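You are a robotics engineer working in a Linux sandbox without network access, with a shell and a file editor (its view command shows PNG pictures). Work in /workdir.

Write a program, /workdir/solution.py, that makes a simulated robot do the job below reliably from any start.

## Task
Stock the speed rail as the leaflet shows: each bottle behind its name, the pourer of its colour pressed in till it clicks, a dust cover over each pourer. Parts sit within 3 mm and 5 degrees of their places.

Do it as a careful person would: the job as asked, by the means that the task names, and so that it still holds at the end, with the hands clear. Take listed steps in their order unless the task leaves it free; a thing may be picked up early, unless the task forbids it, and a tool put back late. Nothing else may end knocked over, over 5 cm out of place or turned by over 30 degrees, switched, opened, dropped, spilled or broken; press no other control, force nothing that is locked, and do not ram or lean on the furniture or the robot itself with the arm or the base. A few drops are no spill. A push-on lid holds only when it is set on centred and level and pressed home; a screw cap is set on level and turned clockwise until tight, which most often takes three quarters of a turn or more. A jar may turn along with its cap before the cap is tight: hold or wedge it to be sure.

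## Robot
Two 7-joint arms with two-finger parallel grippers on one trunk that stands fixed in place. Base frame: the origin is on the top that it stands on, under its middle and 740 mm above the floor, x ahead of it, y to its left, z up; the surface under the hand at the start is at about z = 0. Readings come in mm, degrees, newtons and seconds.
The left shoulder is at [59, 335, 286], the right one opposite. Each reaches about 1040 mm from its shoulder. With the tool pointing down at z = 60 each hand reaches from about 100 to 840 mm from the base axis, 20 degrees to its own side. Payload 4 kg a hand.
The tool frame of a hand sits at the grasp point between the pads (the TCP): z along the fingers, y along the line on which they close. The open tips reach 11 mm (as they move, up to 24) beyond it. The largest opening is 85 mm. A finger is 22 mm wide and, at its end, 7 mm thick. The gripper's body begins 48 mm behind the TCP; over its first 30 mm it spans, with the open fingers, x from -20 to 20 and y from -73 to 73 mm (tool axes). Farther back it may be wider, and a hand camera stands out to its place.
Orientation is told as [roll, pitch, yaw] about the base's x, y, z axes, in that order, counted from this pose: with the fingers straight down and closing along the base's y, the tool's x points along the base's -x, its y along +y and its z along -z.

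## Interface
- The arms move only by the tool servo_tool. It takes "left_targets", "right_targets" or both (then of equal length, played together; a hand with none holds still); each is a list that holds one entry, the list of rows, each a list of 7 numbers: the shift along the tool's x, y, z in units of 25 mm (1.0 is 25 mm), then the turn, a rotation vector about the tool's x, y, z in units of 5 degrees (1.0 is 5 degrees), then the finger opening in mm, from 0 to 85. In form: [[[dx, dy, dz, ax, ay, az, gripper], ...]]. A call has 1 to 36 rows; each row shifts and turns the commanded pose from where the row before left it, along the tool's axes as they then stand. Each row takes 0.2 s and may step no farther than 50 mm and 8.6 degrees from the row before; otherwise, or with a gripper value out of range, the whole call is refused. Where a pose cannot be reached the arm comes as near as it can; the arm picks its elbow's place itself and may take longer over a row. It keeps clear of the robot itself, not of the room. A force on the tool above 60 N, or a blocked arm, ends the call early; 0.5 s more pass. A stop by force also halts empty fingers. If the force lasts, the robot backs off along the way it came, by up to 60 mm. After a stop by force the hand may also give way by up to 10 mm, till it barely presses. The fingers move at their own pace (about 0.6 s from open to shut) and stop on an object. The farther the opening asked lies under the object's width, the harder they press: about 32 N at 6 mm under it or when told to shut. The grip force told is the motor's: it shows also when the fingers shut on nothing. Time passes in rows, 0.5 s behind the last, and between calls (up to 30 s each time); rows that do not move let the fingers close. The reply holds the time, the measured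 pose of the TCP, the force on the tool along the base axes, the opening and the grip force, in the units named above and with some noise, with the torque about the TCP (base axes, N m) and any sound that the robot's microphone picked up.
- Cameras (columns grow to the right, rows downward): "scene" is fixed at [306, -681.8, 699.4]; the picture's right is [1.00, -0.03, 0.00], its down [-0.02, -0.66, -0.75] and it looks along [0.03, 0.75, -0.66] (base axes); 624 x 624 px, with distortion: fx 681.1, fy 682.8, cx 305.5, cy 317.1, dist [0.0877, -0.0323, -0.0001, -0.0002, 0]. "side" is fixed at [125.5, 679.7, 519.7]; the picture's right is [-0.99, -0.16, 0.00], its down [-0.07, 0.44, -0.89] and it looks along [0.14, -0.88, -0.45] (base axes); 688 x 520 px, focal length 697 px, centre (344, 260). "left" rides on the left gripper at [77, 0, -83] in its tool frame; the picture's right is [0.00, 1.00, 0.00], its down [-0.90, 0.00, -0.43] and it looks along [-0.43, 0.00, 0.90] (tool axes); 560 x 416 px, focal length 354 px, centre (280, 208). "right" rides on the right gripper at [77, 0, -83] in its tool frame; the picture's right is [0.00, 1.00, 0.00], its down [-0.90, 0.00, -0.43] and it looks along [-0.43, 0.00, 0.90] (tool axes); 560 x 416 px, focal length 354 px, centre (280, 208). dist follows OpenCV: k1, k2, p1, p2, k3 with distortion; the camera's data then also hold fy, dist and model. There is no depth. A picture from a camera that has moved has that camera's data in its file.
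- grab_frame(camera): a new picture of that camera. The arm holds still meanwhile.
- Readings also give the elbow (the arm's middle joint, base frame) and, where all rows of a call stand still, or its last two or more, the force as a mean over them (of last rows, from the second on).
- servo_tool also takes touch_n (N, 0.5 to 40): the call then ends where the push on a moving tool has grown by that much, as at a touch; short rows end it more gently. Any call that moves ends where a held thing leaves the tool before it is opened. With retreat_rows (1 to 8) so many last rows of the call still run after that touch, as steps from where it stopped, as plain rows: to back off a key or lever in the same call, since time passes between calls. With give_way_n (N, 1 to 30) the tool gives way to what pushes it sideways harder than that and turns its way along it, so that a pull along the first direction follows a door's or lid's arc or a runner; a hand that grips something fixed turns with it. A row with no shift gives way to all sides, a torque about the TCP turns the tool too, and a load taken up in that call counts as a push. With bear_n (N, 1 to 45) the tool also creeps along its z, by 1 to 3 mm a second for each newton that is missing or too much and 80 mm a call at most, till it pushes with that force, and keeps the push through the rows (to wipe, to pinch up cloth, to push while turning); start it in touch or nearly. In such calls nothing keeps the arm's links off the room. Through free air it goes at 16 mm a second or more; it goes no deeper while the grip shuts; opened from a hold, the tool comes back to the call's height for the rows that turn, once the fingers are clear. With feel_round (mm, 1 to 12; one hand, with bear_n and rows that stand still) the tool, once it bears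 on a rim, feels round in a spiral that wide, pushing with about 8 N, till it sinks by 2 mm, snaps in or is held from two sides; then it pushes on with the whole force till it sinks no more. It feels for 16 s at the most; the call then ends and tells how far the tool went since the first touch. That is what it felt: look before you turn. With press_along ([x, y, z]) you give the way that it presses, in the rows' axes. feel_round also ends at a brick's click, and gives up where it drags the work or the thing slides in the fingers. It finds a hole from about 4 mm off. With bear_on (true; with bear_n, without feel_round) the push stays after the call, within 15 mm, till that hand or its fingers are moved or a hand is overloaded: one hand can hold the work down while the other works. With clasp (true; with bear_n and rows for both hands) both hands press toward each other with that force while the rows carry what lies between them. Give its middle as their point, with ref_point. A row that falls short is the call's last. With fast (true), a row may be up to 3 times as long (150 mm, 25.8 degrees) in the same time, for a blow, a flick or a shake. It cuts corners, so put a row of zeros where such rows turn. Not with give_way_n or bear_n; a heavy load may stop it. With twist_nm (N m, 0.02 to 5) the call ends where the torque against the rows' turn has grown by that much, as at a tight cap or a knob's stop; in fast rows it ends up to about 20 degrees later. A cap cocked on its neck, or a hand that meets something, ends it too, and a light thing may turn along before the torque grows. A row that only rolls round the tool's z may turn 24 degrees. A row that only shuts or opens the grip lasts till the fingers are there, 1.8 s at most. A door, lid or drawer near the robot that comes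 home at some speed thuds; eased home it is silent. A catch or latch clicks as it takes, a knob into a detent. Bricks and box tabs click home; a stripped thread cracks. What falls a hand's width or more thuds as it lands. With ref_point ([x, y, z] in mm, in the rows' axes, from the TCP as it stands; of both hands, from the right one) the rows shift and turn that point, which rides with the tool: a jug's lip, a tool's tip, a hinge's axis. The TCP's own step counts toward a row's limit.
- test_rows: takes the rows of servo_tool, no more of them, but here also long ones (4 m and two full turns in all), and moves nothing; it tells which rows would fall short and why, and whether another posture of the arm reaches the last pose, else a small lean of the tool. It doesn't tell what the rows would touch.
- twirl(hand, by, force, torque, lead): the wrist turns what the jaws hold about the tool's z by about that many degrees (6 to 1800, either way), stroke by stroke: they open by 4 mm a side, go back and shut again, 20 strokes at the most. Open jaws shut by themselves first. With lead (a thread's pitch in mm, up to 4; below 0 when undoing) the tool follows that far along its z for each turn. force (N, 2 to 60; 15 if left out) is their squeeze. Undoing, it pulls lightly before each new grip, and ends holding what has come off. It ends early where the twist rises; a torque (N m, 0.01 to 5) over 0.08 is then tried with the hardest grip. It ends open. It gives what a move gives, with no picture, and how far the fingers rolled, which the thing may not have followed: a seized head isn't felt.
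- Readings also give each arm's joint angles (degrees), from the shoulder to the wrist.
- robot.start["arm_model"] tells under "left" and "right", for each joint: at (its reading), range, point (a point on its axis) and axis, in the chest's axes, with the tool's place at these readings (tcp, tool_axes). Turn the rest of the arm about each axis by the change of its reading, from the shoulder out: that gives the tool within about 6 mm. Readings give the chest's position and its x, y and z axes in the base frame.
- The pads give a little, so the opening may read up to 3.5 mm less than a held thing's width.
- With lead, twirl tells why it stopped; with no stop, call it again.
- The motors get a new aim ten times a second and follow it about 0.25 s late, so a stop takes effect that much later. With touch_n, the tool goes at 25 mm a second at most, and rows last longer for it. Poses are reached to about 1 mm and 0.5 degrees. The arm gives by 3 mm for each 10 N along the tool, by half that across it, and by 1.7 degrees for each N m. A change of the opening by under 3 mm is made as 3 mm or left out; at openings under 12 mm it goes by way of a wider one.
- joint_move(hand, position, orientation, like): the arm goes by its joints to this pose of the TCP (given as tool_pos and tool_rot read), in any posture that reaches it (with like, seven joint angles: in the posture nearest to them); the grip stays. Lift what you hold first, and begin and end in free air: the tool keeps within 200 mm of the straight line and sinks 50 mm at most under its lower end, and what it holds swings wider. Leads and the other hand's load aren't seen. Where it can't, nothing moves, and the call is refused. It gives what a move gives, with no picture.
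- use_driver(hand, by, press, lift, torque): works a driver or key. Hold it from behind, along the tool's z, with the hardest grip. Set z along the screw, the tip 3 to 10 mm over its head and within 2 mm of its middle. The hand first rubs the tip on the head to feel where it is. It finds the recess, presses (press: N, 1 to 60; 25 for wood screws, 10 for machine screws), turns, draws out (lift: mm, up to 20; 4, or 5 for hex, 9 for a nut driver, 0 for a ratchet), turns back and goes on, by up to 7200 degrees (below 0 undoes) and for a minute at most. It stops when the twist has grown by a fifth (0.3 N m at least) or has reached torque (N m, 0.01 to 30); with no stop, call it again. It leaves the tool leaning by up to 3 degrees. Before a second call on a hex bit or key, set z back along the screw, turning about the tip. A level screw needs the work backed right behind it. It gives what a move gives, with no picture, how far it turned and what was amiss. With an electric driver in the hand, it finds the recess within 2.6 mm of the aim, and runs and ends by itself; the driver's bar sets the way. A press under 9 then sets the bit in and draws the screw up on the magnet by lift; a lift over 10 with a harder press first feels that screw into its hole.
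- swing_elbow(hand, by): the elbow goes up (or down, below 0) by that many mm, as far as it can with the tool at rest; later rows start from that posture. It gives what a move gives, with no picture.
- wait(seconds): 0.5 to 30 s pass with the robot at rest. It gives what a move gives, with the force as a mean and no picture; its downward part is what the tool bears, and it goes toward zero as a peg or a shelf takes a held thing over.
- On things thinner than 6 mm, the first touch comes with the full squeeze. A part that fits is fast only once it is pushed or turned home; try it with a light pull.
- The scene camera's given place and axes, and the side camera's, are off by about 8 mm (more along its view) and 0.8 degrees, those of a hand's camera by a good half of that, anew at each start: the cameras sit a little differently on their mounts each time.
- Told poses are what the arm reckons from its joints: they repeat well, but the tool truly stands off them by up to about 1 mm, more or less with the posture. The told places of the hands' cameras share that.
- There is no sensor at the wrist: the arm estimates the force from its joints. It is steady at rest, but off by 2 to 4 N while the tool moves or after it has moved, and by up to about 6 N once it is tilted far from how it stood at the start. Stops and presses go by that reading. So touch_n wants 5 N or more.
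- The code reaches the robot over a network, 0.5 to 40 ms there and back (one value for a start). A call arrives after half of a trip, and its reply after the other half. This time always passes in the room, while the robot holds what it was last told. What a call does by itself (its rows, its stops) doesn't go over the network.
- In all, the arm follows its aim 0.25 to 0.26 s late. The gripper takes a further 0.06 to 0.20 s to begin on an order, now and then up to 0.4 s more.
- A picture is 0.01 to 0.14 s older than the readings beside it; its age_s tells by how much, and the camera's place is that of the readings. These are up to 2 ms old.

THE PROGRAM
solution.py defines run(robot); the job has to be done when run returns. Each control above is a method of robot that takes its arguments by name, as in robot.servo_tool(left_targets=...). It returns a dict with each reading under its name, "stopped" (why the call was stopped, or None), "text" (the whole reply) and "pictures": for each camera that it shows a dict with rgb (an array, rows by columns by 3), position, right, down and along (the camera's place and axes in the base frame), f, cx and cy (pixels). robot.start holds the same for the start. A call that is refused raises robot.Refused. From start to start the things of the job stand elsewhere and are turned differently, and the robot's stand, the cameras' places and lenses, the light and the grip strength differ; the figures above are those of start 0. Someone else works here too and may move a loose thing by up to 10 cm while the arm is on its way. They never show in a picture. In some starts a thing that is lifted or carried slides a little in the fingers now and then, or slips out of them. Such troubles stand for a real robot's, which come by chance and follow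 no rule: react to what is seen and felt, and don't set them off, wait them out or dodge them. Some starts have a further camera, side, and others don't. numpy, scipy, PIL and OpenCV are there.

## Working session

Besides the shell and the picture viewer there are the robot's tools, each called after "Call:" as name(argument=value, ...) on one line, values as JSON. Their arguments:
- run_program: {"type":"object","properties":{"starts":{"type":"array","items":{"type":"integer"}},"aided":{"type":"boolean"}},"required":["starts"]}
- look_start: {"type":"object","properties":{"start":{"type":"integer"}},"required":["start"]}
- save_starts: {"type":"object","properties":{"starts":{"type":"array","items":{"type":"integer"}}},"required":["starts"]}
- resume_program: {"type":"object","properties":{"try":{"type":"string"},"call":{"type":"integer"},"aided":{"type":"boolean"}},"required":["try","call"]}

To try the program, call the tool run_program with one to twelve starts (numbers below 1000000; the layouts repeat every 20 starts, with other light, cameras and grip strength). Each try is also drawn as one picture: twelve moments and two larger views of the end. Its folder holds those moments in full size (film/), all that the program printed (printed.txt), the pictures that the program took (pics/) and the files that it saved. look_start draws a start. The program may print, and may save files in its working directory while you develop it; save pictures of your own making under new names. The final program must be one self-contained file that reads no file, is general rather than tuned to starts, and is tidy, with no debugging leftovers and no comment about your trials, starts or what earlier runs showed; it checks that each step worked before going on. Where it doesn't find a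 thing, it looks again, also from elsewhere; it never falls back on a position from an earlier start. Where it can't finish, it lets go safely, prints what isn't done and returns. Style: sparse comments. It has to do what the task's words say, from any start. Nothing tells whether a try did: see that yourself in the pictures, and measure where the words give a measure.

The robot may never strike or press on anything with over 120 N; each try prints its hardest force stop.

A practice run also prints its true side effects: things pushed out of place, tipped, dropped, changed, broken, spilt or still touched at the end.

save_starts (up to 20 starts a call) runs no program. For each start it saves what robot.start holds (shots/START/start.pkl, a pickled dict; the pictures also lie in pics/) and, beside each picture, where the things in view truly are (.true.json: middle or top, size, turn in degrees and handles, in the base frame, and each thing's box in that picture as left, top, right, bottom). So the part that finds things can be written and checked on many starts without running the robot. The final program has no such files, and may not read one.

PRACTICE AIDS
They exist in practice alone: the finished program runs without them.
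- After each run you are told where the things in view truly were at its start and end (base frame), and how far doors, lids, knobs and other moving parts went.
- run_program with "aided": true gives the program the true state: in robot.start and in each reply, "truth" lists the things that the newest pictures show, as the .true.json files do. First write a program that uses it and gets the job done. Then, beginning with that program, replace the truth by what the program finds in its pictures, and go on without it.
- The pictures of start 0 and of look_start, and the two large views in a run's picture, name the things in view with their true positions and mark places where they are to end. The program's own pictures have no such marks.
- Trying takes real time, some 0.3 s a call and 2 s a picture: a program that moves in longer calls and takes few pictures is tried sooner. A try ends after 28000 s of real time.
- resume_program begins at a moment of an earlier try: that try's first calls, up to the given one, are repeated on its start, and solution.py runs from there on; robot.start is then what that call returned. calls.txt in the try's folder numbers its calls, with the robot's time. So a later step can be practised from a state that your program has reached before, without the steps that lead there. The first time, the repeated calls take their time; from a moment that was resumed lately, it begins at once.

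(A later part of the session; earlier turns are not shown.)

```bash
cd /workdir; mkdir -p tmp; cat > tmp/mont.py <<'E'
import pickle,numpy as np,json
from PIL import Image,ImageDraw
for cam in ['scene']:
  for k in range(0,20,6):
    ims=[]
    for s in range(k,min(20,k+6)):
        d=pickle.load(open(f'shots/{s}/start.pkl','rb'))
        im=Image.fromarray(d['pictures'][cam]['rgb']); ImageDraw.Draw(im).text((5,5),str(s),fill='red'); ims.append(im)
    W=max(i.width for i in ims);H=max(i.height for i in ims)
    m=Image.new('RGB',(W*3,H*2))
    for i,im in enumerate(ims): m.paste(im,((i%3)*W,(i//3)*H))
    m.save(f'tmp/m_{cam}_{k}.png')
for s in range(20):
    d=pickle.load(open(f'shots/{s}/start.pkl','rb'))
    print(s,d['left_tool_pos'],d['right_tool_pos'],d['left_tool_rot'],d['right_tool_rot'],d['chest position'],{c:(p['rgb'].shape,p['f'],p['position'].tolist()) for c,p in d['pictures'].items()})
    th={}
    import glob
    for f in glob.glob(f'shots/{s}/pics/*.true.json'):
        for t in json.load(open(f))['things']:
            th[(t['name'],tuple(t['centre']))]=t
    print('   ',sorted([(t['name'],[int(c) for c in t['centre']],t['size'],t['yaw']) for t in th.values() if 'straw' not in t['name']]))
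E
python3 tmp/mont.py
```

```text
0 [425.8, 173.8, 301.1] [470.0, -273.1, 344.5] [0.0, 0.0, 0.0] [0.0, -0.1, -0.1] [-0.0, 0.1, 285.7] {'scene': ((624, 624, 3), 681.1, [306.0, -681.8, 699.4]), 'right': ((416, 560, 3), 354.4, [393.2, -272.6, 427.1]), 'left': ((416, 560, 3), 354.4, [348.5, 172.9, 383.9]), 'side': ((520, 688, 3), 697.3, [125.5, 679.7, 519.7])}
    [('dust cover', [445, -39, 32], [36.0, 36.0, 64.0], -82.0), ('dust cover', [450, -109, 32], [36.0, 36.0, 64.0], -112.0), ('dust cover', [453, 99, 32], [36.0, 36.0, 64.0], -67.0), ('dust cover', [480, -205, 32], [36.0, 36.0, 64.0], -108.0), ('green house bottle', [403, -329, 75], [54.0, 54.0, 150.0], -120.0), ('green pourer', [226, -46, 49], [35.0, 35.0, 82.0], -53.0), ('orange house bottle', [309, -335, 75], [54.0, 54.0, 150.0], 83.0), ('orange pourer', [222, -112, 49], [35.0, 35.0, 82.0], 77.0), ('purple house bottle', [374, 238, 75], [54.0, 54.0, 150.0], -179.0), ('purple pourer', [229, 20, 49], [35.0, 35.0, 82.0], 142.0), ('yellow house bottle', [291, 208, 75], [54.0, 54.0, 150.0], -131.0), ('yellow pourer', [233, 86, 49], [35.0, 35.0, 82.0], 12.0)]
1 [436.6, 143.7, 320.4] [482.9, -248.5, 291.8] [0.0, 0.0, 0.0] [0.0, 0.0, 0.0] [-0.1, 0.0, 285.8] {'scene': ((624, 624, 3), 634.7, [280.2, -738.1, 675.3]), 'right': ((416, 560, 3), 354.4, [406.3, -247.8, 374.9]), 'left': ((416, 560, 3), 354.4, [359.8, 143.0, 402.9]), 'side': ((520, 688, 3), 628.8, [87.6, 685.2, 414.5])}
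    [('dust cover', [413, -223, 32], [36.0, 36.0, 64.0], -75.0), ('dust cover', [422, 53, 32], [36.0, 36.0, 64.0], -153.0), ('dust cover', [425, -109, 32], [36.0, 36.0, 64.0], -95.0), ('dust cover', [443, -36, 32], [36.0, 36.0, 64.0], -96.0), ('green house bottle', [410, -321, 75], [54.0, 54.0, 150.0], 22.0), ('green pourer', [171, -118, 49], [35.0, 35.0, 82.0], -39.0), ('leaflet', [582, -64, 133], [420.0, 193.0, 265.0], -88.0), ('orange house bottle', [285, -338, 75], [54.0, 54.0, 150.0], 144.0), ('orange pourer', [183, -183, 49], [35.0, 35.0, 82.0], 91.0), ('purple house bottle', [415, 164, 75], [54.0, 54.0, 150.0], -85.0), ('purple pourer', [159, -53, 49], [35.0, 35.0, 82.0], 156.0), ('yellow house bottle', [200, 168, 75], [54.0, 54.0, 150.0], -95.0), ('yellow pourer', [147, 12, 49], [35.0, 35.0, 82.0], 26.0)]
2 [495.4, 221.4, 300.9] [436.7, -144.1, 354.4] [0.0, 0.1, -0.1] [0.0, 0.0, 0.0] [0.2, 0.0, 285.9] {'scene': ((624, 624, 3), 833.8, [141.0, -692.2, 591.1]), 'right': ((416, 560, 3), 354.4, [359.4, -144.3, 437.3]), 'left': ((416, 560, 3), 354.4, [419.2, 220.8, 383.9]), 'side': ((520, 688, 3), 714.3, [141.7, 791.6, 328.4])}
    [('dust cover', [457, 123, 32], [36.0, 36.0, 64.0], 171.0), ('dust cover', [459, -66, 32], [36.0, 36.0, 64.0], -74.0), ('dust cover', [471, 16, 32], [36.0, 36.0, 64.0], 131.0), ('dust cover', [500, -156, 32], [36.0, 36.0, 64.0], -87.0), ('green house bottle', [481, -227, 75], [54.0, 54.0, 150.0], -118.0), ('green pourer', [207, 11, 49], [35.0, 35.0, 82.0], -67.0), ('leaflet', [635, 15, 133], [420.0, 193.0, 265.0], -91.0), ('orange house bottle', [188, -150, 75], [54.0, 54.0, 150.0], -108.0), ('orange pourer', [188, -53, 49], [35.0, 35.0, 82.0], 63.0), ('purple house bottle', [475, 203, 75], [54.0, 54.0, 150.0], -115.0), ('purple pourer', [226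, 74, 49], [35.0, 35.0, 82.0], 128.0), ('yellow house bottle', [319, 233, 75], [54.0, 54.0, 150.0], -123.0), ('yellow pourer', [245, 137, 49], [35.0, 35.0, 82.0], -2.0)]
3 [541.9, 320.7, 282.7] [434.5, -150.1, 347.7] [0.0, 0.1, 0.0] [0.0, 0.0, 0.0] [0.1, -0.1, 285.8] {'scene': ((624, 624, 3), 548.8, [141.9, 729.0, 651.0]), 'right': ((416, 560, 3), 354.4, [358.2, -149.8, 430.9]), 'left': ((416, 560, 3), 354.4, [464.8, 321.3, 365.4]), 'side': ((520, 688, 3), 714.3, [242.2, -824.8, 448.9])}
    [('dust cover', [465, 35, 32], [36.0, 36.0, 64.0], -67.0), ('dust cover', [477, -103, 32], [36.0, 36.0, 64.0], -67.0), ('dust cover', [483, -41, 32], [36.0, 36.0, 64.0], 10.0), ('dust cover', [483, 135, 32], [36.0, 36.0, 64.0], -120.0), ('green house bottle', [430, -279, 75], [54.0, 54.0, 150.0], -23.0), ('green pourer', [251, -43, 49], [35.0, 35.0, 82.0], -50.0), ('ice cone', [480, 480, 54], [58.0, 58.0, 100.0], 50.0), ('orange house bottle', [283, -239, 75], [54.0, 54.0, 150.0], -61.0), ('orange pourer', [251, -109, 49], [35.0, 35.0, 82.0], 80.0), ('purple house bottle', [416, 234, 75], [54.0, 54.0, 150.0], -118.0), ('purple pourer', [251, 23, 49], [35.0, 35.0, 82.0], 145.0), ('yellow house bottle', [201, 176, 75], [54.0, 54.0, 150.0], -66.0), ('yellow pourer', [251, 89, 49], [35.0, 35.0, 82.0], 15.0)]
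4 [445.6, 448.8, 271.5] [376.0, -13.1, 315.1] [0.0, 0.0, 0.0] [-0.1, 0.0, 0.0] [-0.0, 0.2, 285.9] {'scene': ((624, 624, 3), 580.8, [-261.6, -371.1, 673.1]), 'right': ((416, 560, 3), 354.4, [298.9, -12.5, 397.9]), 'left': ((416, 560, 3), 354.4, [368.2, 448.3, 354.1]), 'side': ((520, 688, 3), 644.9, [113.8, 893.7, 518.9])}
    [('dust cover', [406, 60, 32], [36.0, 36.0, 64.0], 3.0), ('dust cover', [420, 232, 32], [36.0, 36.0, 64.0], -55.0), ('dust cover', [427, 121, 32], [36.0, 36.0, 64.0], -76.0), ('dust cover', [430, -11, 32], [36.0, 36.0, 64.0], -87.0), ('green house bottle', [375, -161, 75], [54.0, 54.0, 150.0], 33.0), ('green pourer', [203, 88, 49], [35.0, 35.0, 82.0], -46.0), ('ice cone', [430, 580, 54], [58.0, 58.0, 100.0], 50.0), ('orange house bottle', [223, -152, 75], [54.0, 54.0, 150.0], -70.0), ('orange pourer', [208, 23, 49], [35.0, 35.0, 82.0], 84.0), ('purple house bottle', [416, 369, 75], [54.0, 54.0, 150.0], -122.0), ('purple pourer', [199, 154, 49], [35.0, 35.0, 82.0], 149.0), ('yellow house bottle', [246, 315, 75], [54.0, 54.0, 150.0], -71.0), ('yellow pourer', [194, 220, 49], [35.0, 35.0, 82.0], 19.0)]
5 [429.7, 382.0, 259.8] [375.3, -18.7, 319.0] [0.0, 0.0, 0.0] [-0.1, 0.0, 0.1] [-0.0, -0.0, 285.8] {'scene': ((624, 624, 3), 833.8, [168.9, -581.2, 672.9]), 'right': ((416, 560, 3), 354.4, [298.3, -19.0, 402.1]), 'left': ((416, 560, 3), 354.4, [353.0, 382.6, 342.5]), 'side': ((520, 688, 3), 642.0, [47.5, 847.4, 414.6])}
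    [('dust cover', [494, 157, 32], [36.0, 36.0, 64.0], 118.0), ('dust cover', [499, 221, 32], [36.0, 36.0, 64.0], -78.0), ('dust cover', [505, -68, 32], [36.0, 36.0, 64.0], -65.0), ('dust cover', [512, 88, 32], [36.0, 36.0, 64.0], -101.0), ('green house bottle', [400, -193, 75], [54.0, 54.0, 150.0], -130.0), ('green pourer', [231, 77, 49], [35.0, 35.0, 82.0], -42.0), ('orange house bottle', [205, -113, 75], [54.0, 54.0, 150.0], -62.0), ('orange pourer', [240, 11, 49], [35.0, 35.0, 82.0], 88.0), ('purple house bottle', [478, 359, 75], [54.0, 54.0, 150.0], -49.0), ('purple pourer', [221, 142, 49], [35.0, 35.0, 82.0], 153.0), ('yellow house bottle', [248, 343, 75], [54.0, 54.0, 150.0], 68.0), ('yellow pourer', [212, 207, 49], [35.0, 35.0, 82.0], 23.0)]
6 [431.3, 330.9, 261.5] [367.4, -79.6, 351.6] [0.0, 0.0, 0.0] [0.0, 0.1, 0.1] [0.0, 0.0, 285.7] {'scene': ((624, 624, 3), 741.3, [171.9, -642.2, 616.1]), 'right': ((416, 560, 3), 354.4, [291.0, -79.4, 434.6]), 'left': ((416, 560, 3), 354.4, [353.8, 331.0, 344.3]), 'side': ((520, 688, 3), 714.3, [163.5, 843.1, 481.3])}
    [('dust cover', [457, 208, 32], [36.0, 36.0, 64.0], -102.0), ('dust cover', [458, 65, 32], [36.0, 36.0, 64.0], -109.0), ('dust cover', [471, -74, 32], [36.0, 36.0, 64.0], -78.0), ('dust cover', [481, 132, 32], [36.0, 36.0, 64.0], -96.0), ('green house bottle', [488, -191, 75], [54.0, 54.0, 150.0], -116.0), ('green pourer', [234, 61, 49], [35.0, 35.0, 82.0], -59.0), ('orange house bottle', [173, -194, 75], [54.0, 54.0, 150.0], -69.0), ('orange pourer', [224, -4, 49], [35.0, 35.0, 82.0], 71.0), ('purple house bottle', [421, 304, 75], [54.0, 54.0, 150.0], 139.0), ('purple pourer', [244, 126, 49], [35.0, 35.0, 82.0], 136.0), ('yellow house bottle', [263, 333, 75], [54.0, 54.0, 150.0], -73.0), ('yellow pourer',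 [254, 192, 49], [35.0, 35.0, 82.0], 6.0)]
7 [429.1, 164.9, 252.9] [424.6, -176.1, 330.3] [0.0, 0.0, 0.0] [-0.1, -0.1, 0.2] [-0.1, -0.2, 285.6] {'scene': ((624, 624, 3), 708.4, [-111.7, 392.3, 774.4]), 'right': ((416, 560, 3), 354.4, [347.4, -175.4, 413.0]), 'left': ((416, 560, 3), 354.4, [352.3, 163.8, 335.8]), 'side': ((520, 688, 3), 714.3, [223.4, -770.9, 470.1])}
    [('dust cover', [452, -186, 32], [36.0, 36.0, 64.0], -108.0), ('dust cover', [453, 5, 32], [36.0, 36.0, 64.0], -67.0), ('dust cover', [474, 144, 32], [36.0, 36.0, 64.0], -113.0), ('dust cover', [476, -56, 32], [36.0, 36.0, 64.0], 5.0), ('green house bottle', [394, -270, 75], [54.0, 54.0, 150.0], -132.0), ('green pourer', [228, -36, 49], [35.0, 35.0, 82.0], -53.0), ('leaflet', [627, 1, 133], [420.0, 193.0, 265.0], -95.0), ('orange house bottle', [178, -200, 75], [54.0, 54.0, 150.0], 152.0), ('orange pourer', [224, -102, 49], [35.0, 35.0, 82.0], 77.0), ('purple house bottle', [353, 234, 75], [54.0, 54.0, 150.0], 56.0), ('purple pourer', [232, 30, 49], [35.0, 35.0, 82.0], 142.0), ('yellow house bottle', [249, 221, 75], [54.0, 54.0, 150.0], -100.0), ('yellow pourer', [236, 96, 49], [35.0, 35.0, 82.0], 12.0)]
8 [469.2, 274.8, 269.8] [446.5, -110.2, 259.1] [-0.1, -0.1, 0.2] [0.0, 0.0, 0.0] [0.2, -0.0, 285.8] {'scene': ((624, 624, 3), 728.2, [343.9, -678.6, 597.5]), 'right': ((416, 560, 3), 354.4, [369.0, -110.5, 342.1]), 'left': ((416, 560, 3), 354.4, [392.9, 274.7, 352.3]), 'side': ((520, 688, 3), 688.6, [-42.0, 753.2, 439.7])}
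    [('dust cover', [447, -3, 32], [36.0, 36.0, 64.0], -108.0), ('dust cover', [464, -124, 32], [36.0, 36.0, 64.0], 19.0), ('dust cover', [502, 81, 32], [36.0, 36.0, 64.0], 1.0), ('dust cover', [508, 166, 32], [36.0, 36.0, 64.0], -96.0), ('green house bottle', [392, -199, 75], [54.0, 54.0, 150.0], -92.0), ('green pourer', [221, 62, 49], [35.0, 35.0, 82.0], -56.0), ('orange house bottle', [264, -235, 75], [54.0, 54.0, 150.0], -42.0), ('orange pourer', [213, -4, 49], [35.0, 35.0, 82.0], 74.0), ('purple house bottle', [473, 257, 75], [54.0, 54.0, 150.0], 116.0), ('purple pourer', [228, 127, 49], [35.0, 35.0, 82.0], 139.0), ('yellow house bottle', [325, 312, 75], [54.0, 54.0, 150.0], -91.0), ('yellow pourer', [235, 193, 49], [35.0, 35.0, 82.0], 9.0)]
9 [422.1, 343.2, 262.7] [452.9, -79.2, 323.1] [0.2, -0.1, -0.1] [0.0, 0.0, 0.0] [-0.1, 0.1, 285.7] {'scene': ((624, 624, 3), 749.4, [403.6, -569.5, 603.6]), 'right': ((416, 560, 3), 354.4, [376.0, -79.6, 406.0]), 'left': ((416, 560, 3), 354.4, [345.7, 343.8, 345.4]), 'side': ((520, 688, 3), 668.8, [-284.2, -439.6, 519.1])}
    [('dust cover', [411, -64, 32], [36.0, 36.0, 64.0], -66.0), ('dust cover', [437, 240, 32], [36.0, 36.0, 64.0], -72.0), ('dust cover', [442, 29, 32], [36.0, 36.0, 64.0], 93.0), ('dust cover', [443, 93, 32], [36.0, 36.0, 64.0], -80.0), ('green house bottle', [369, -154, 75], [54.0, 54.0, 150.0], 157.0), ('green pourer', [169, 70, 49], [35.0, 35.0, 82.0], -58.0), ('orange house bottle', [149, -160, 75], [54.0, 54.0, 150.0], -113.0), ('orange pourer', [160, 5, 49], [35.0, 35.0, 82.0], 72.0), ('purple house bottle', [442, 315, 75], [54.0, 54.0, 150.0], -78.0), ('purple pourer', [179, 136, 49], [35.0, 35.0, 82.0], 137.0), ('yellow house bottle', [219, 328, 75], [54.0, 54.0, 150.0], -57.0), ('yellow pourer', [188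, 201, 49], [35.0, 35.0, 82.0], 7.0)]
10 [467.4, 277.9, 272.7] [428.7, -167.1, 310.3] [0.0, -0.1, 0.2] [0.0, 0.0, 0.0] [0.1, -0.1, 285.8] {'scene': ((624, 624, 3), 620.3, [-88.8, 409.5, 807.6]), 'right': ((416, 560, 3), 354.4, [351.5, -167.0, 393.1]), 'left': ((416, 560, 3), 354.4, [391.3, 277.9, 355.5]), 'side': ((520, 688, 3), 714.3, [87.3, -818.2, 346.0])}
    [('dust cover', [454, 166, 32], [36.0, 36.0, 64.0], -79.0), ('dust cover', [464, -1, 32], [36.0, 36.0, 64.0], -70.0), ('dust cover', [483, 100, 32], [36.0, 36.0, 64.0], 43.0), ('dust cover', [486, -129, 32], [36.0, 36.0, 64.0], -109.0), ('green house bottle', [425, -307, 75], [54.0, 54.0, 150.0], -146.0), ('green pourer', [233, -34, 49], [35.0, 35.0, 82.0], -43.0), ('orange house bottle', [233, -203, 75], [54.0, 54.0, 150.0], -101.0), ('orange pourer', [241, -100, 49], [35.0, 35.0, 82.0], 87.0), ('purple house bottle', [379, 260, 75], [54.0, 54.0, 150.0], 68.0), ('purple pourer', [225, 31, 49], [35.0, 35.0, 82.0], 152.0), ('yellow house bottle', [261, 231, 75], [54.0, 54.0, 150.0], -25.0), ('yellow pourer', [217, 97, 49], [35.0, 35.0, 82.0], 22.0)]
11 [447.9, 360.2, 320.8] [445.8, -112.2, 282.0] [-0.1, 0.1, 0.1] [0.0, 0.0, 0.0] [0.1, 0.1, 285.6] {'scene': ((624, 624, 3), 613.1, [155.0, 682.9, 709.0]), 'right': ((416, 560, 3), 354.4, [368.2, -112.3, 364.8]), 'left': ((416, 560, 3), 354.4, [372.1, 359.5, 403.6]), 'side': ((520, 688, 3), 714.3, [-229.9, 1072.6, 458.0])}
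    [('dust cover', [470, 210, 32], [36.0, 36.0, 64.0], -80.0), ('dust cover', [490, -120, 32], [36.0, 36.0, 64.0], -59.0), ('dust cover', [491, 35, 32], [36.0, 36.0, 64.0], 59.0), ('dust cover', [501, 116, 32], [36.0, 36.0, 64.0], -121.0), ('green house bottle', [448, -274, 75], [54.0, 54.0, 150.0], -9.0), ('green pourer', [262, 52, 49], [35.0, 35.0, 82.0], -47.0), ('leaflet', [650, 23, 133], [420.0, 193.0, 265.0], -90.0), ('orange house bottle', [182, -211, 75], [54.0, 54.0, 150.0], -88.0), ('orange pourer', [265, -14, 49], [35.0, 35.0, 82.0], 83.0), ('purple house bottle', [507, 324, 75], [54.0, 54.0, 150.0], 177.0), ('purple pourer', [258, 118, 49], [35.0, 35.0, 82.0], 148.0), ('yellow house bottle', [233, 295, 75], [54.0, 54.0, 150.0], 143.0), ('yellow pourer', [254, 184, 49], [35.0, 35.0, 82.0], 18.0)]
12 [397.0, 232.5, 344.9] [434.5, -150.2, 303.6] [0.0, -0.1, -0.1] [0.0, 0.0, 0.0] [-0.1, 0.0, 285.7] {'scene': ((624, 624, 3), 750.6, [-130.4, 360.2, 852.0]), 'right': ((416, 560, 3), 354.4, [358.1, -150.1, 386.5]), 'left': ((416, 560, 3), 354.4, [320.4, 232.7, 425.7]), 'side': ((520, 688, 3), 693.3, [489.6, -744.4, 505.9])}
    [('dust cover', [456, -144, 32], [36.0, 36.0, 64.0], -84.0), ('dust cover', [474, 127, 32], [36.0, 36.0, 64.0], 60.0), ('dust cover', [484, 54, 32], [36.0, 36.0, 64.0], -60.0), ('dust cover', [491, -16, 32], [36.0, 36.0, 64.0], -86.0), ('green house bottle', [481, -241, 75], [54.0, 54.0, 150.0], -89.0), ('green pourer', [222, -55, 49], [35.0, 35.0, 82.0], -31.0), ('leaflet', [642, -24, 133], [420.0, 193.0, 265.0], -91.0), ('orange house bottle', [422, -312, 75], [54.0, 54.0, 150.0], -87.0), ('orange pourer', [244, -118, 49], [35.0, 35.0, 82.0], 99.0), ('purple house bottle', [441, 240, 75], [54.0, 54.0, 150.0], -54.0), ('purple pourer', [200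, 7, 49], [35.0, 35.0, 82.0], 164.0), ('yellow house bottle', [305, 286, 75], [54.0, 54.0, 150.0], -114.0), ('yellow pourer', [178, 69, 49], [35.0, 35.0, 82.0], 34.0)]
13 [483.4, 247.7, 254.2] [430.2, -162.6, 285.5] [-0.1, 0.0, 0.0] [-0.1, -0.1, 0.0] [-0.0, -0.0, 285.6] {'scene': ((624, 624, 3), 833.8, [530.3, -997.4, 761.5]), 'right': ((416, 560, 3), 354.4, [353.6, -162.3, 368.4]), 'left': ((416, 560, 3), 354.4, [406.0, 247.7, 336.7]), 'side': ((520, 688, 3), 631.1, [-8.0, 721.4, 419.5])}
    [('dust cover', [443, -47, 32], [36.0, 36.0, 64.0], -85.0), ('dust cover', [451, 13, 32], [36.0, 36.0, 64.0], -50.0), ('dust cover', [453, 134, 32], [36.0, 36.0, 64.0], -87.0), ('dust cover', [474, -129, 32], [36.0, 36.0, 64.0], -169.0), ('green house bottle', [390, -314, 75], [54.0, 54.0, 150.0], -83.0), ('green pourer', [228, 22, 49], [35.0, 35.0, 82.0], -42.0), ('orange house bottle', [197, -260, 75], [54.0, 54.0, 150.0], -76.0), ('orange pourer', [237, -44, 49], [35.0, 35.0, 82.0], 88.0), ('purple house bottle', [425, 280, 75], [54.0, 54.0, 150.0], -90.0), ('purple pourer', [218, 87, 49], [35.0, 35.0, 82.0], 153.0), ('yellow house bottle', [305, 235, 75], [54.0, 54.0, 150.0], -6.0), ('yellow pourer', [209, 152, 49], [35.0, 35.0, 82.0], 23.0)]
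14 [441.2, 130.7, 327.1] [469.6, -274.2, 295.8] [0.0, 0.0, -0.1] [0.1, -0.1, -0.1] [-0.0, 0.0, 285.7] {'scene': ((624, 624, 3), 833.8, [382.1, -959.7, 868.0]), 'right': ((416, 560, 3), 354.4, [392.1, -274.6, 378.5]), 'left': ((416, 560, 3), 354.4, [365.1, 130.6, 409.5]), 'side': ((520, 688, 3), 714.3, [127.0, -815.6, 331.4])}
    [('dust cover', [449, -31, 32], [36.0, 36.0, 64.0], -90.0), ('dust cover', [462, -213, 32], [36.0, 36.0, 64.0], -102.0), ('dust cover', [464, -106, 32], [36.0, 36.0, 64.0], -75.0), ('dust cover', [474, 61, 32], [36.0, 36.0, 64.0], -96.0), ('green house bottle', [429, -298, 75], [54.0, 54.0, 150.0], 166.0), ('green pourer', [222, -143, 49], [35.0, 35.0, 82.0], -65.0), ('leaflet', [616, -53, 133], [420.0, 193.0, 265.0], -89.0), ('orange house bottle', [260, -321, 75], [54.0, 54.0, 150.0], -71.0), ('orange pourer', [204, -207, 49], [35.0, 35.0, 82.0], 65.0), ('purple house bottle', [349, 198, 75], [54.0, 54.0, 150.0], -83.0), ('purple pourer', [239, -79, 49], [35.0, 35.0, 82.0], 130.0), ('yellow house bottle', [171, 88, 75], [54.0, 54.0, 150.0], -78.0), ('yellow pourer', [257, -16, 49], [35.0, 35.0, 82.0], 0.0)]
15 [499.3, 214.0, 281.6] [494.8, -224.6, 314.7] [0.0, 0.0, 0.0] [0.0, 0.0, -0.1] [-0.0, -0.0, 285.9] {'scene': ((624, 624, 3), 669.6, [-172.0, 408.8, 711.7]), 'right': ((416, 560, 3), 354.4, [417.8, -225.1, 397.3]), 'left': ((416, 560, 3), 354.4, [423.2, 214.9, 364.0]), 'side': ((520, 688, 3), 714.3, [156.7, -809.6, 486.1])}
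    [('dust cover', [453, -188, 32], [36.0, 36.0, 64.0], 163.0), ('dust cover', [457, -22, 32], [36.0, 36.0, 64.0], -91.0), ('dust cover', [485, 83, 32], [36.0, 36.0, 64.0], -1.0), ('dust cover', [487, -95, 32], [36.0, 36.0, 64.0], -57.0), ('green house bottle', [479, -292, 75], [54.0, 54.0, 150.0], -17.0), ('green pourer', [210, -100, 49], [35.0, 35.0, 82.0], -55.0), ('orange house bottle', [362, -345, 75], [54.0, 54.0, 150.0], -61.0), ('orange pourer', [205, -166, 49], [35.0, 35.0, 82.0], 75.0), ('purple house bottle', [402, 209, 75], [54.0, 54.0, 150.0], -32.0), ('purple pourer', [215, -34, 49], [35.0, 35.0, 82.0], 140.0), ('yellow house bottle', [302, 237, 75], [54.0, 54.0, 150.0], -121.0), ('yellow pourer', [221, 32, 49], [35.0, 35.0, 82.0], 10.0)]
16 [425.4, 175.0, 351.4] [423.6, -179.0, 259.5] [0.1, 0.0, 0.0] [0.0, -0.1, 0.0] [-0.3, 0.1, 285.7] {'scene': ((624, 624, 3), 833.8, [464.8, 992.1, 1368.3]), 'right': ((416, 560, 3), 354.4, [346.7, -178.3, 342.5]), 'left': ((416, 560, 3), 354.4, [348.2, 174.1, 434.2]), 'side': ((520, 688, 3), 714.3, [-729.5, -1745.5, 915.2])}
    [('dust cover', [365, 11, 32], [36.0, 36.0, 64.0], -85.0), ('dust cover', [368, -141, 32], [36.0, 36.0, 64.0], -94.0), ('dust cover', [374, 111, 32], [36.0, 36.0, 64.0], -115.0), ('dust cover', [377, -50, 32], [36.0, 36.0, 64.0], -82.0), ('green house bottle', [292, -259, 75], [54.0, 54.0, 150.0], -116.0), ('green pourer', [112, -57, 49], [35.0, 35.0, 82.0], -62.0), ('leaflet', [547, -63, 133], [420.0, 193.0, 265.0], -91.0), ('orange house bottle', [199, -279, 75], [54.0, 54.0, 150.0], -45.0), ('orange pourer', [98, -121, 49], [35.0, 35.0, 82.0], 68.0), ('purple house bottle', [406, 249, 75], [54.0, 54.0, 150.0], -99.0), ('purple pourer', [125, 8, 49], [35.0, 35.0, 82.0], 133.0), ('yellow house bottle',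 [78, 232, 75], [54.0, 54.0, 150.0], -83.0), ('yellow pourer', [139, 72, 49], [35.0, 35.0, 82.0], 3.0)]
17 [450.9, 91.0, 258.7] [454.0, -298.7, 317.2] [0.0, 0.0, 0.0] [0.0, -0.1, 0.0] [-0.0, 0.0, 285.9] {'scene': ((624, 624, 3), 675.2, [-47.3, 340.9, 819.9]), 'right': ((416, 560, 3), 354.4, [376.5, -299.2, 399.8]), 'left': ((416, 560, 3), 354.4, [375.1, 91.3, 340.9]), 'side': ((520, 688, 3), 714.3, [135.7, -1317.7, 458.9])}
    [('dust cover', [452, 16, 32], [36.0, 36.0, 64.0], -121.0), ('dust cover', [454, -158, 32], [36.0, 36.0, 64.0], -110.0), ('dust cover', [455, -265, 32], [36.0, 36.0, 64.0], -113.0), ('dust cover', [502, -82, 32], [36.0, 36.0, 64.0], -46.0), ('green house bottle', [451, -450, 75], [54.0, 54.0, 150.0], -108.0), ('green pourer', [211, -134, 49], [35.0, 35.0, 82.0], -44.0), ('orange house bottle', [286, -359, 75], [54.0, 54.0, 150.0], 140.0), ('orange pourer', [218, -200, 49], [35.0, 35.0, 82.0], 86.0), ('purple house bottle', [473, 119, 75], [54.0, 54.0, 150.0], -23.0), ('purple pourer', [205, -68, 49], [35.0, 35.0, 82.0], 151.0), ('yellow house bottle', [237, 143, 75], [54.0, 54.0, 150.0], -110.0), ('yellow pourer', [198, -3, 49], [35.0, 35.0, 82.0], 21.0)]
18 [412.5, 203.2, 357.2] [443.6, -121.8, 311.6] [0.0, 0.0, 0.0] [0.0, 0.0, -0.1] [0.0, -0.0, 285.9] {'scene': ((624, 624, 3), 744.2, [582.7, -639.7, 645.6]), 'right': ((416, 560, 3), 354.4, [367.4, -121.6, 394.1]), 'left': ((416, 560, 3), 354.4, [334.9, 203.0, 439.6]), 'side': ((520, 688, 3), 714.3, [-87.1, 1051.0, 599.8])}
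    [('dust cover', [449, 75, 32], [36.0, 36.0, 64.0], -102.0), ('dust cover', [453, -161, 32], [36.0, 36.0, 64.0], -102.0), ('dust cover', [453, -66, 32], [36.0, 36.0, 64.0], 171.0), ('dust cover', [477, 144, 32], [36.0, 36.0, 64.0], -84.0), ('green house bottle', [462, -277, 75], [54.0, 54.0, 150.0], -168.0), ('green pourer', [246, 27, 49], [35.0, 35.0, 82.0], -52.0), ('leaflet', [633, 95, 133], [420.0, 193.0, 265.0], -90.0), ('orange house bottle', [223, -208, 75], [54.0, 54.0, 150.0], -57.0), ('orange pourer', [244, -39, 49], [35.0, 35.0, 82.0], 78.0), ('purple house bottle', [391, 257, 75], [54.0, 54.0, 150.0], -120.0), ('purple pourer', [248, 93, 49], [35.0, 35.0, 82.0], 143.0), ('yellow house bottle', [276, 260, 75], [54.0, 54.0, 150.0], -105.0), ('yellow pourer', [250, 159, 49], [35.0, 35.0, 82.0], 13.0)]
19 [398.3, 230.2, 350.9] [433.1, -152.8, 258.8] [0.0, -0.1, 0.0] [0.0, 0.1, 0.0] [-0.1, 0.1, 286.0] {'scene': ((624, 624, 3), 793.6, [-54.1, 412.0, 828.4]), 'right': ((416, 560, 3), 354.4, [356.8, -152.7, 341.5]), 'left': ((416, 560, 3), 354.4, [320.5, 230.2, 433.4]), 'side': ((520, 688, 3), 681.3, [102.2, -719.2, 465.6])}
    [('dust cover', [451, 20, 32], [36.0, 36.0, 64.0], -63.0), ('dust cover', [452, -138, 32], [36.0, 36.0, 64.0], -88.0), ('dust cover', [462, -65, 32], [36.0, 36.0, 64.0], -79.0), ('dust cover', [492, 116, 32], [36.0, 36.0, 64.0], -96.0), ('green house bottle', [456, -211, 75], [54.0, 54.0, 150.0], -116.0), ('green pourer', [234, 34, 49], [35.0, 35.0, 82.0], -47.0), ('leaflet', [632, 0, 133], [420.0, 193.0, 265.0], -88.0), ('orange house bottle', [247, -153, 75], [54.0, 54.0, 150.0], 104.0), ('orange pourer', [237, -32, 49], [35.0, 35.0, 82.0], 83.0), ('purple house bottle', [411, 266, 75], [54.0, 54.0, 150.0], -91.0), ('purple pourer', [231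, 100, 49], [35.0, 35.0, 82.0], 148.0), ('yellow house bottle', [264, 260, 75], [54.0, 54.0, 150.0], -80.0), ('yellow pourer', [228, 166, 49], [35.0, 35.0, 82.0], 18.0)]
```

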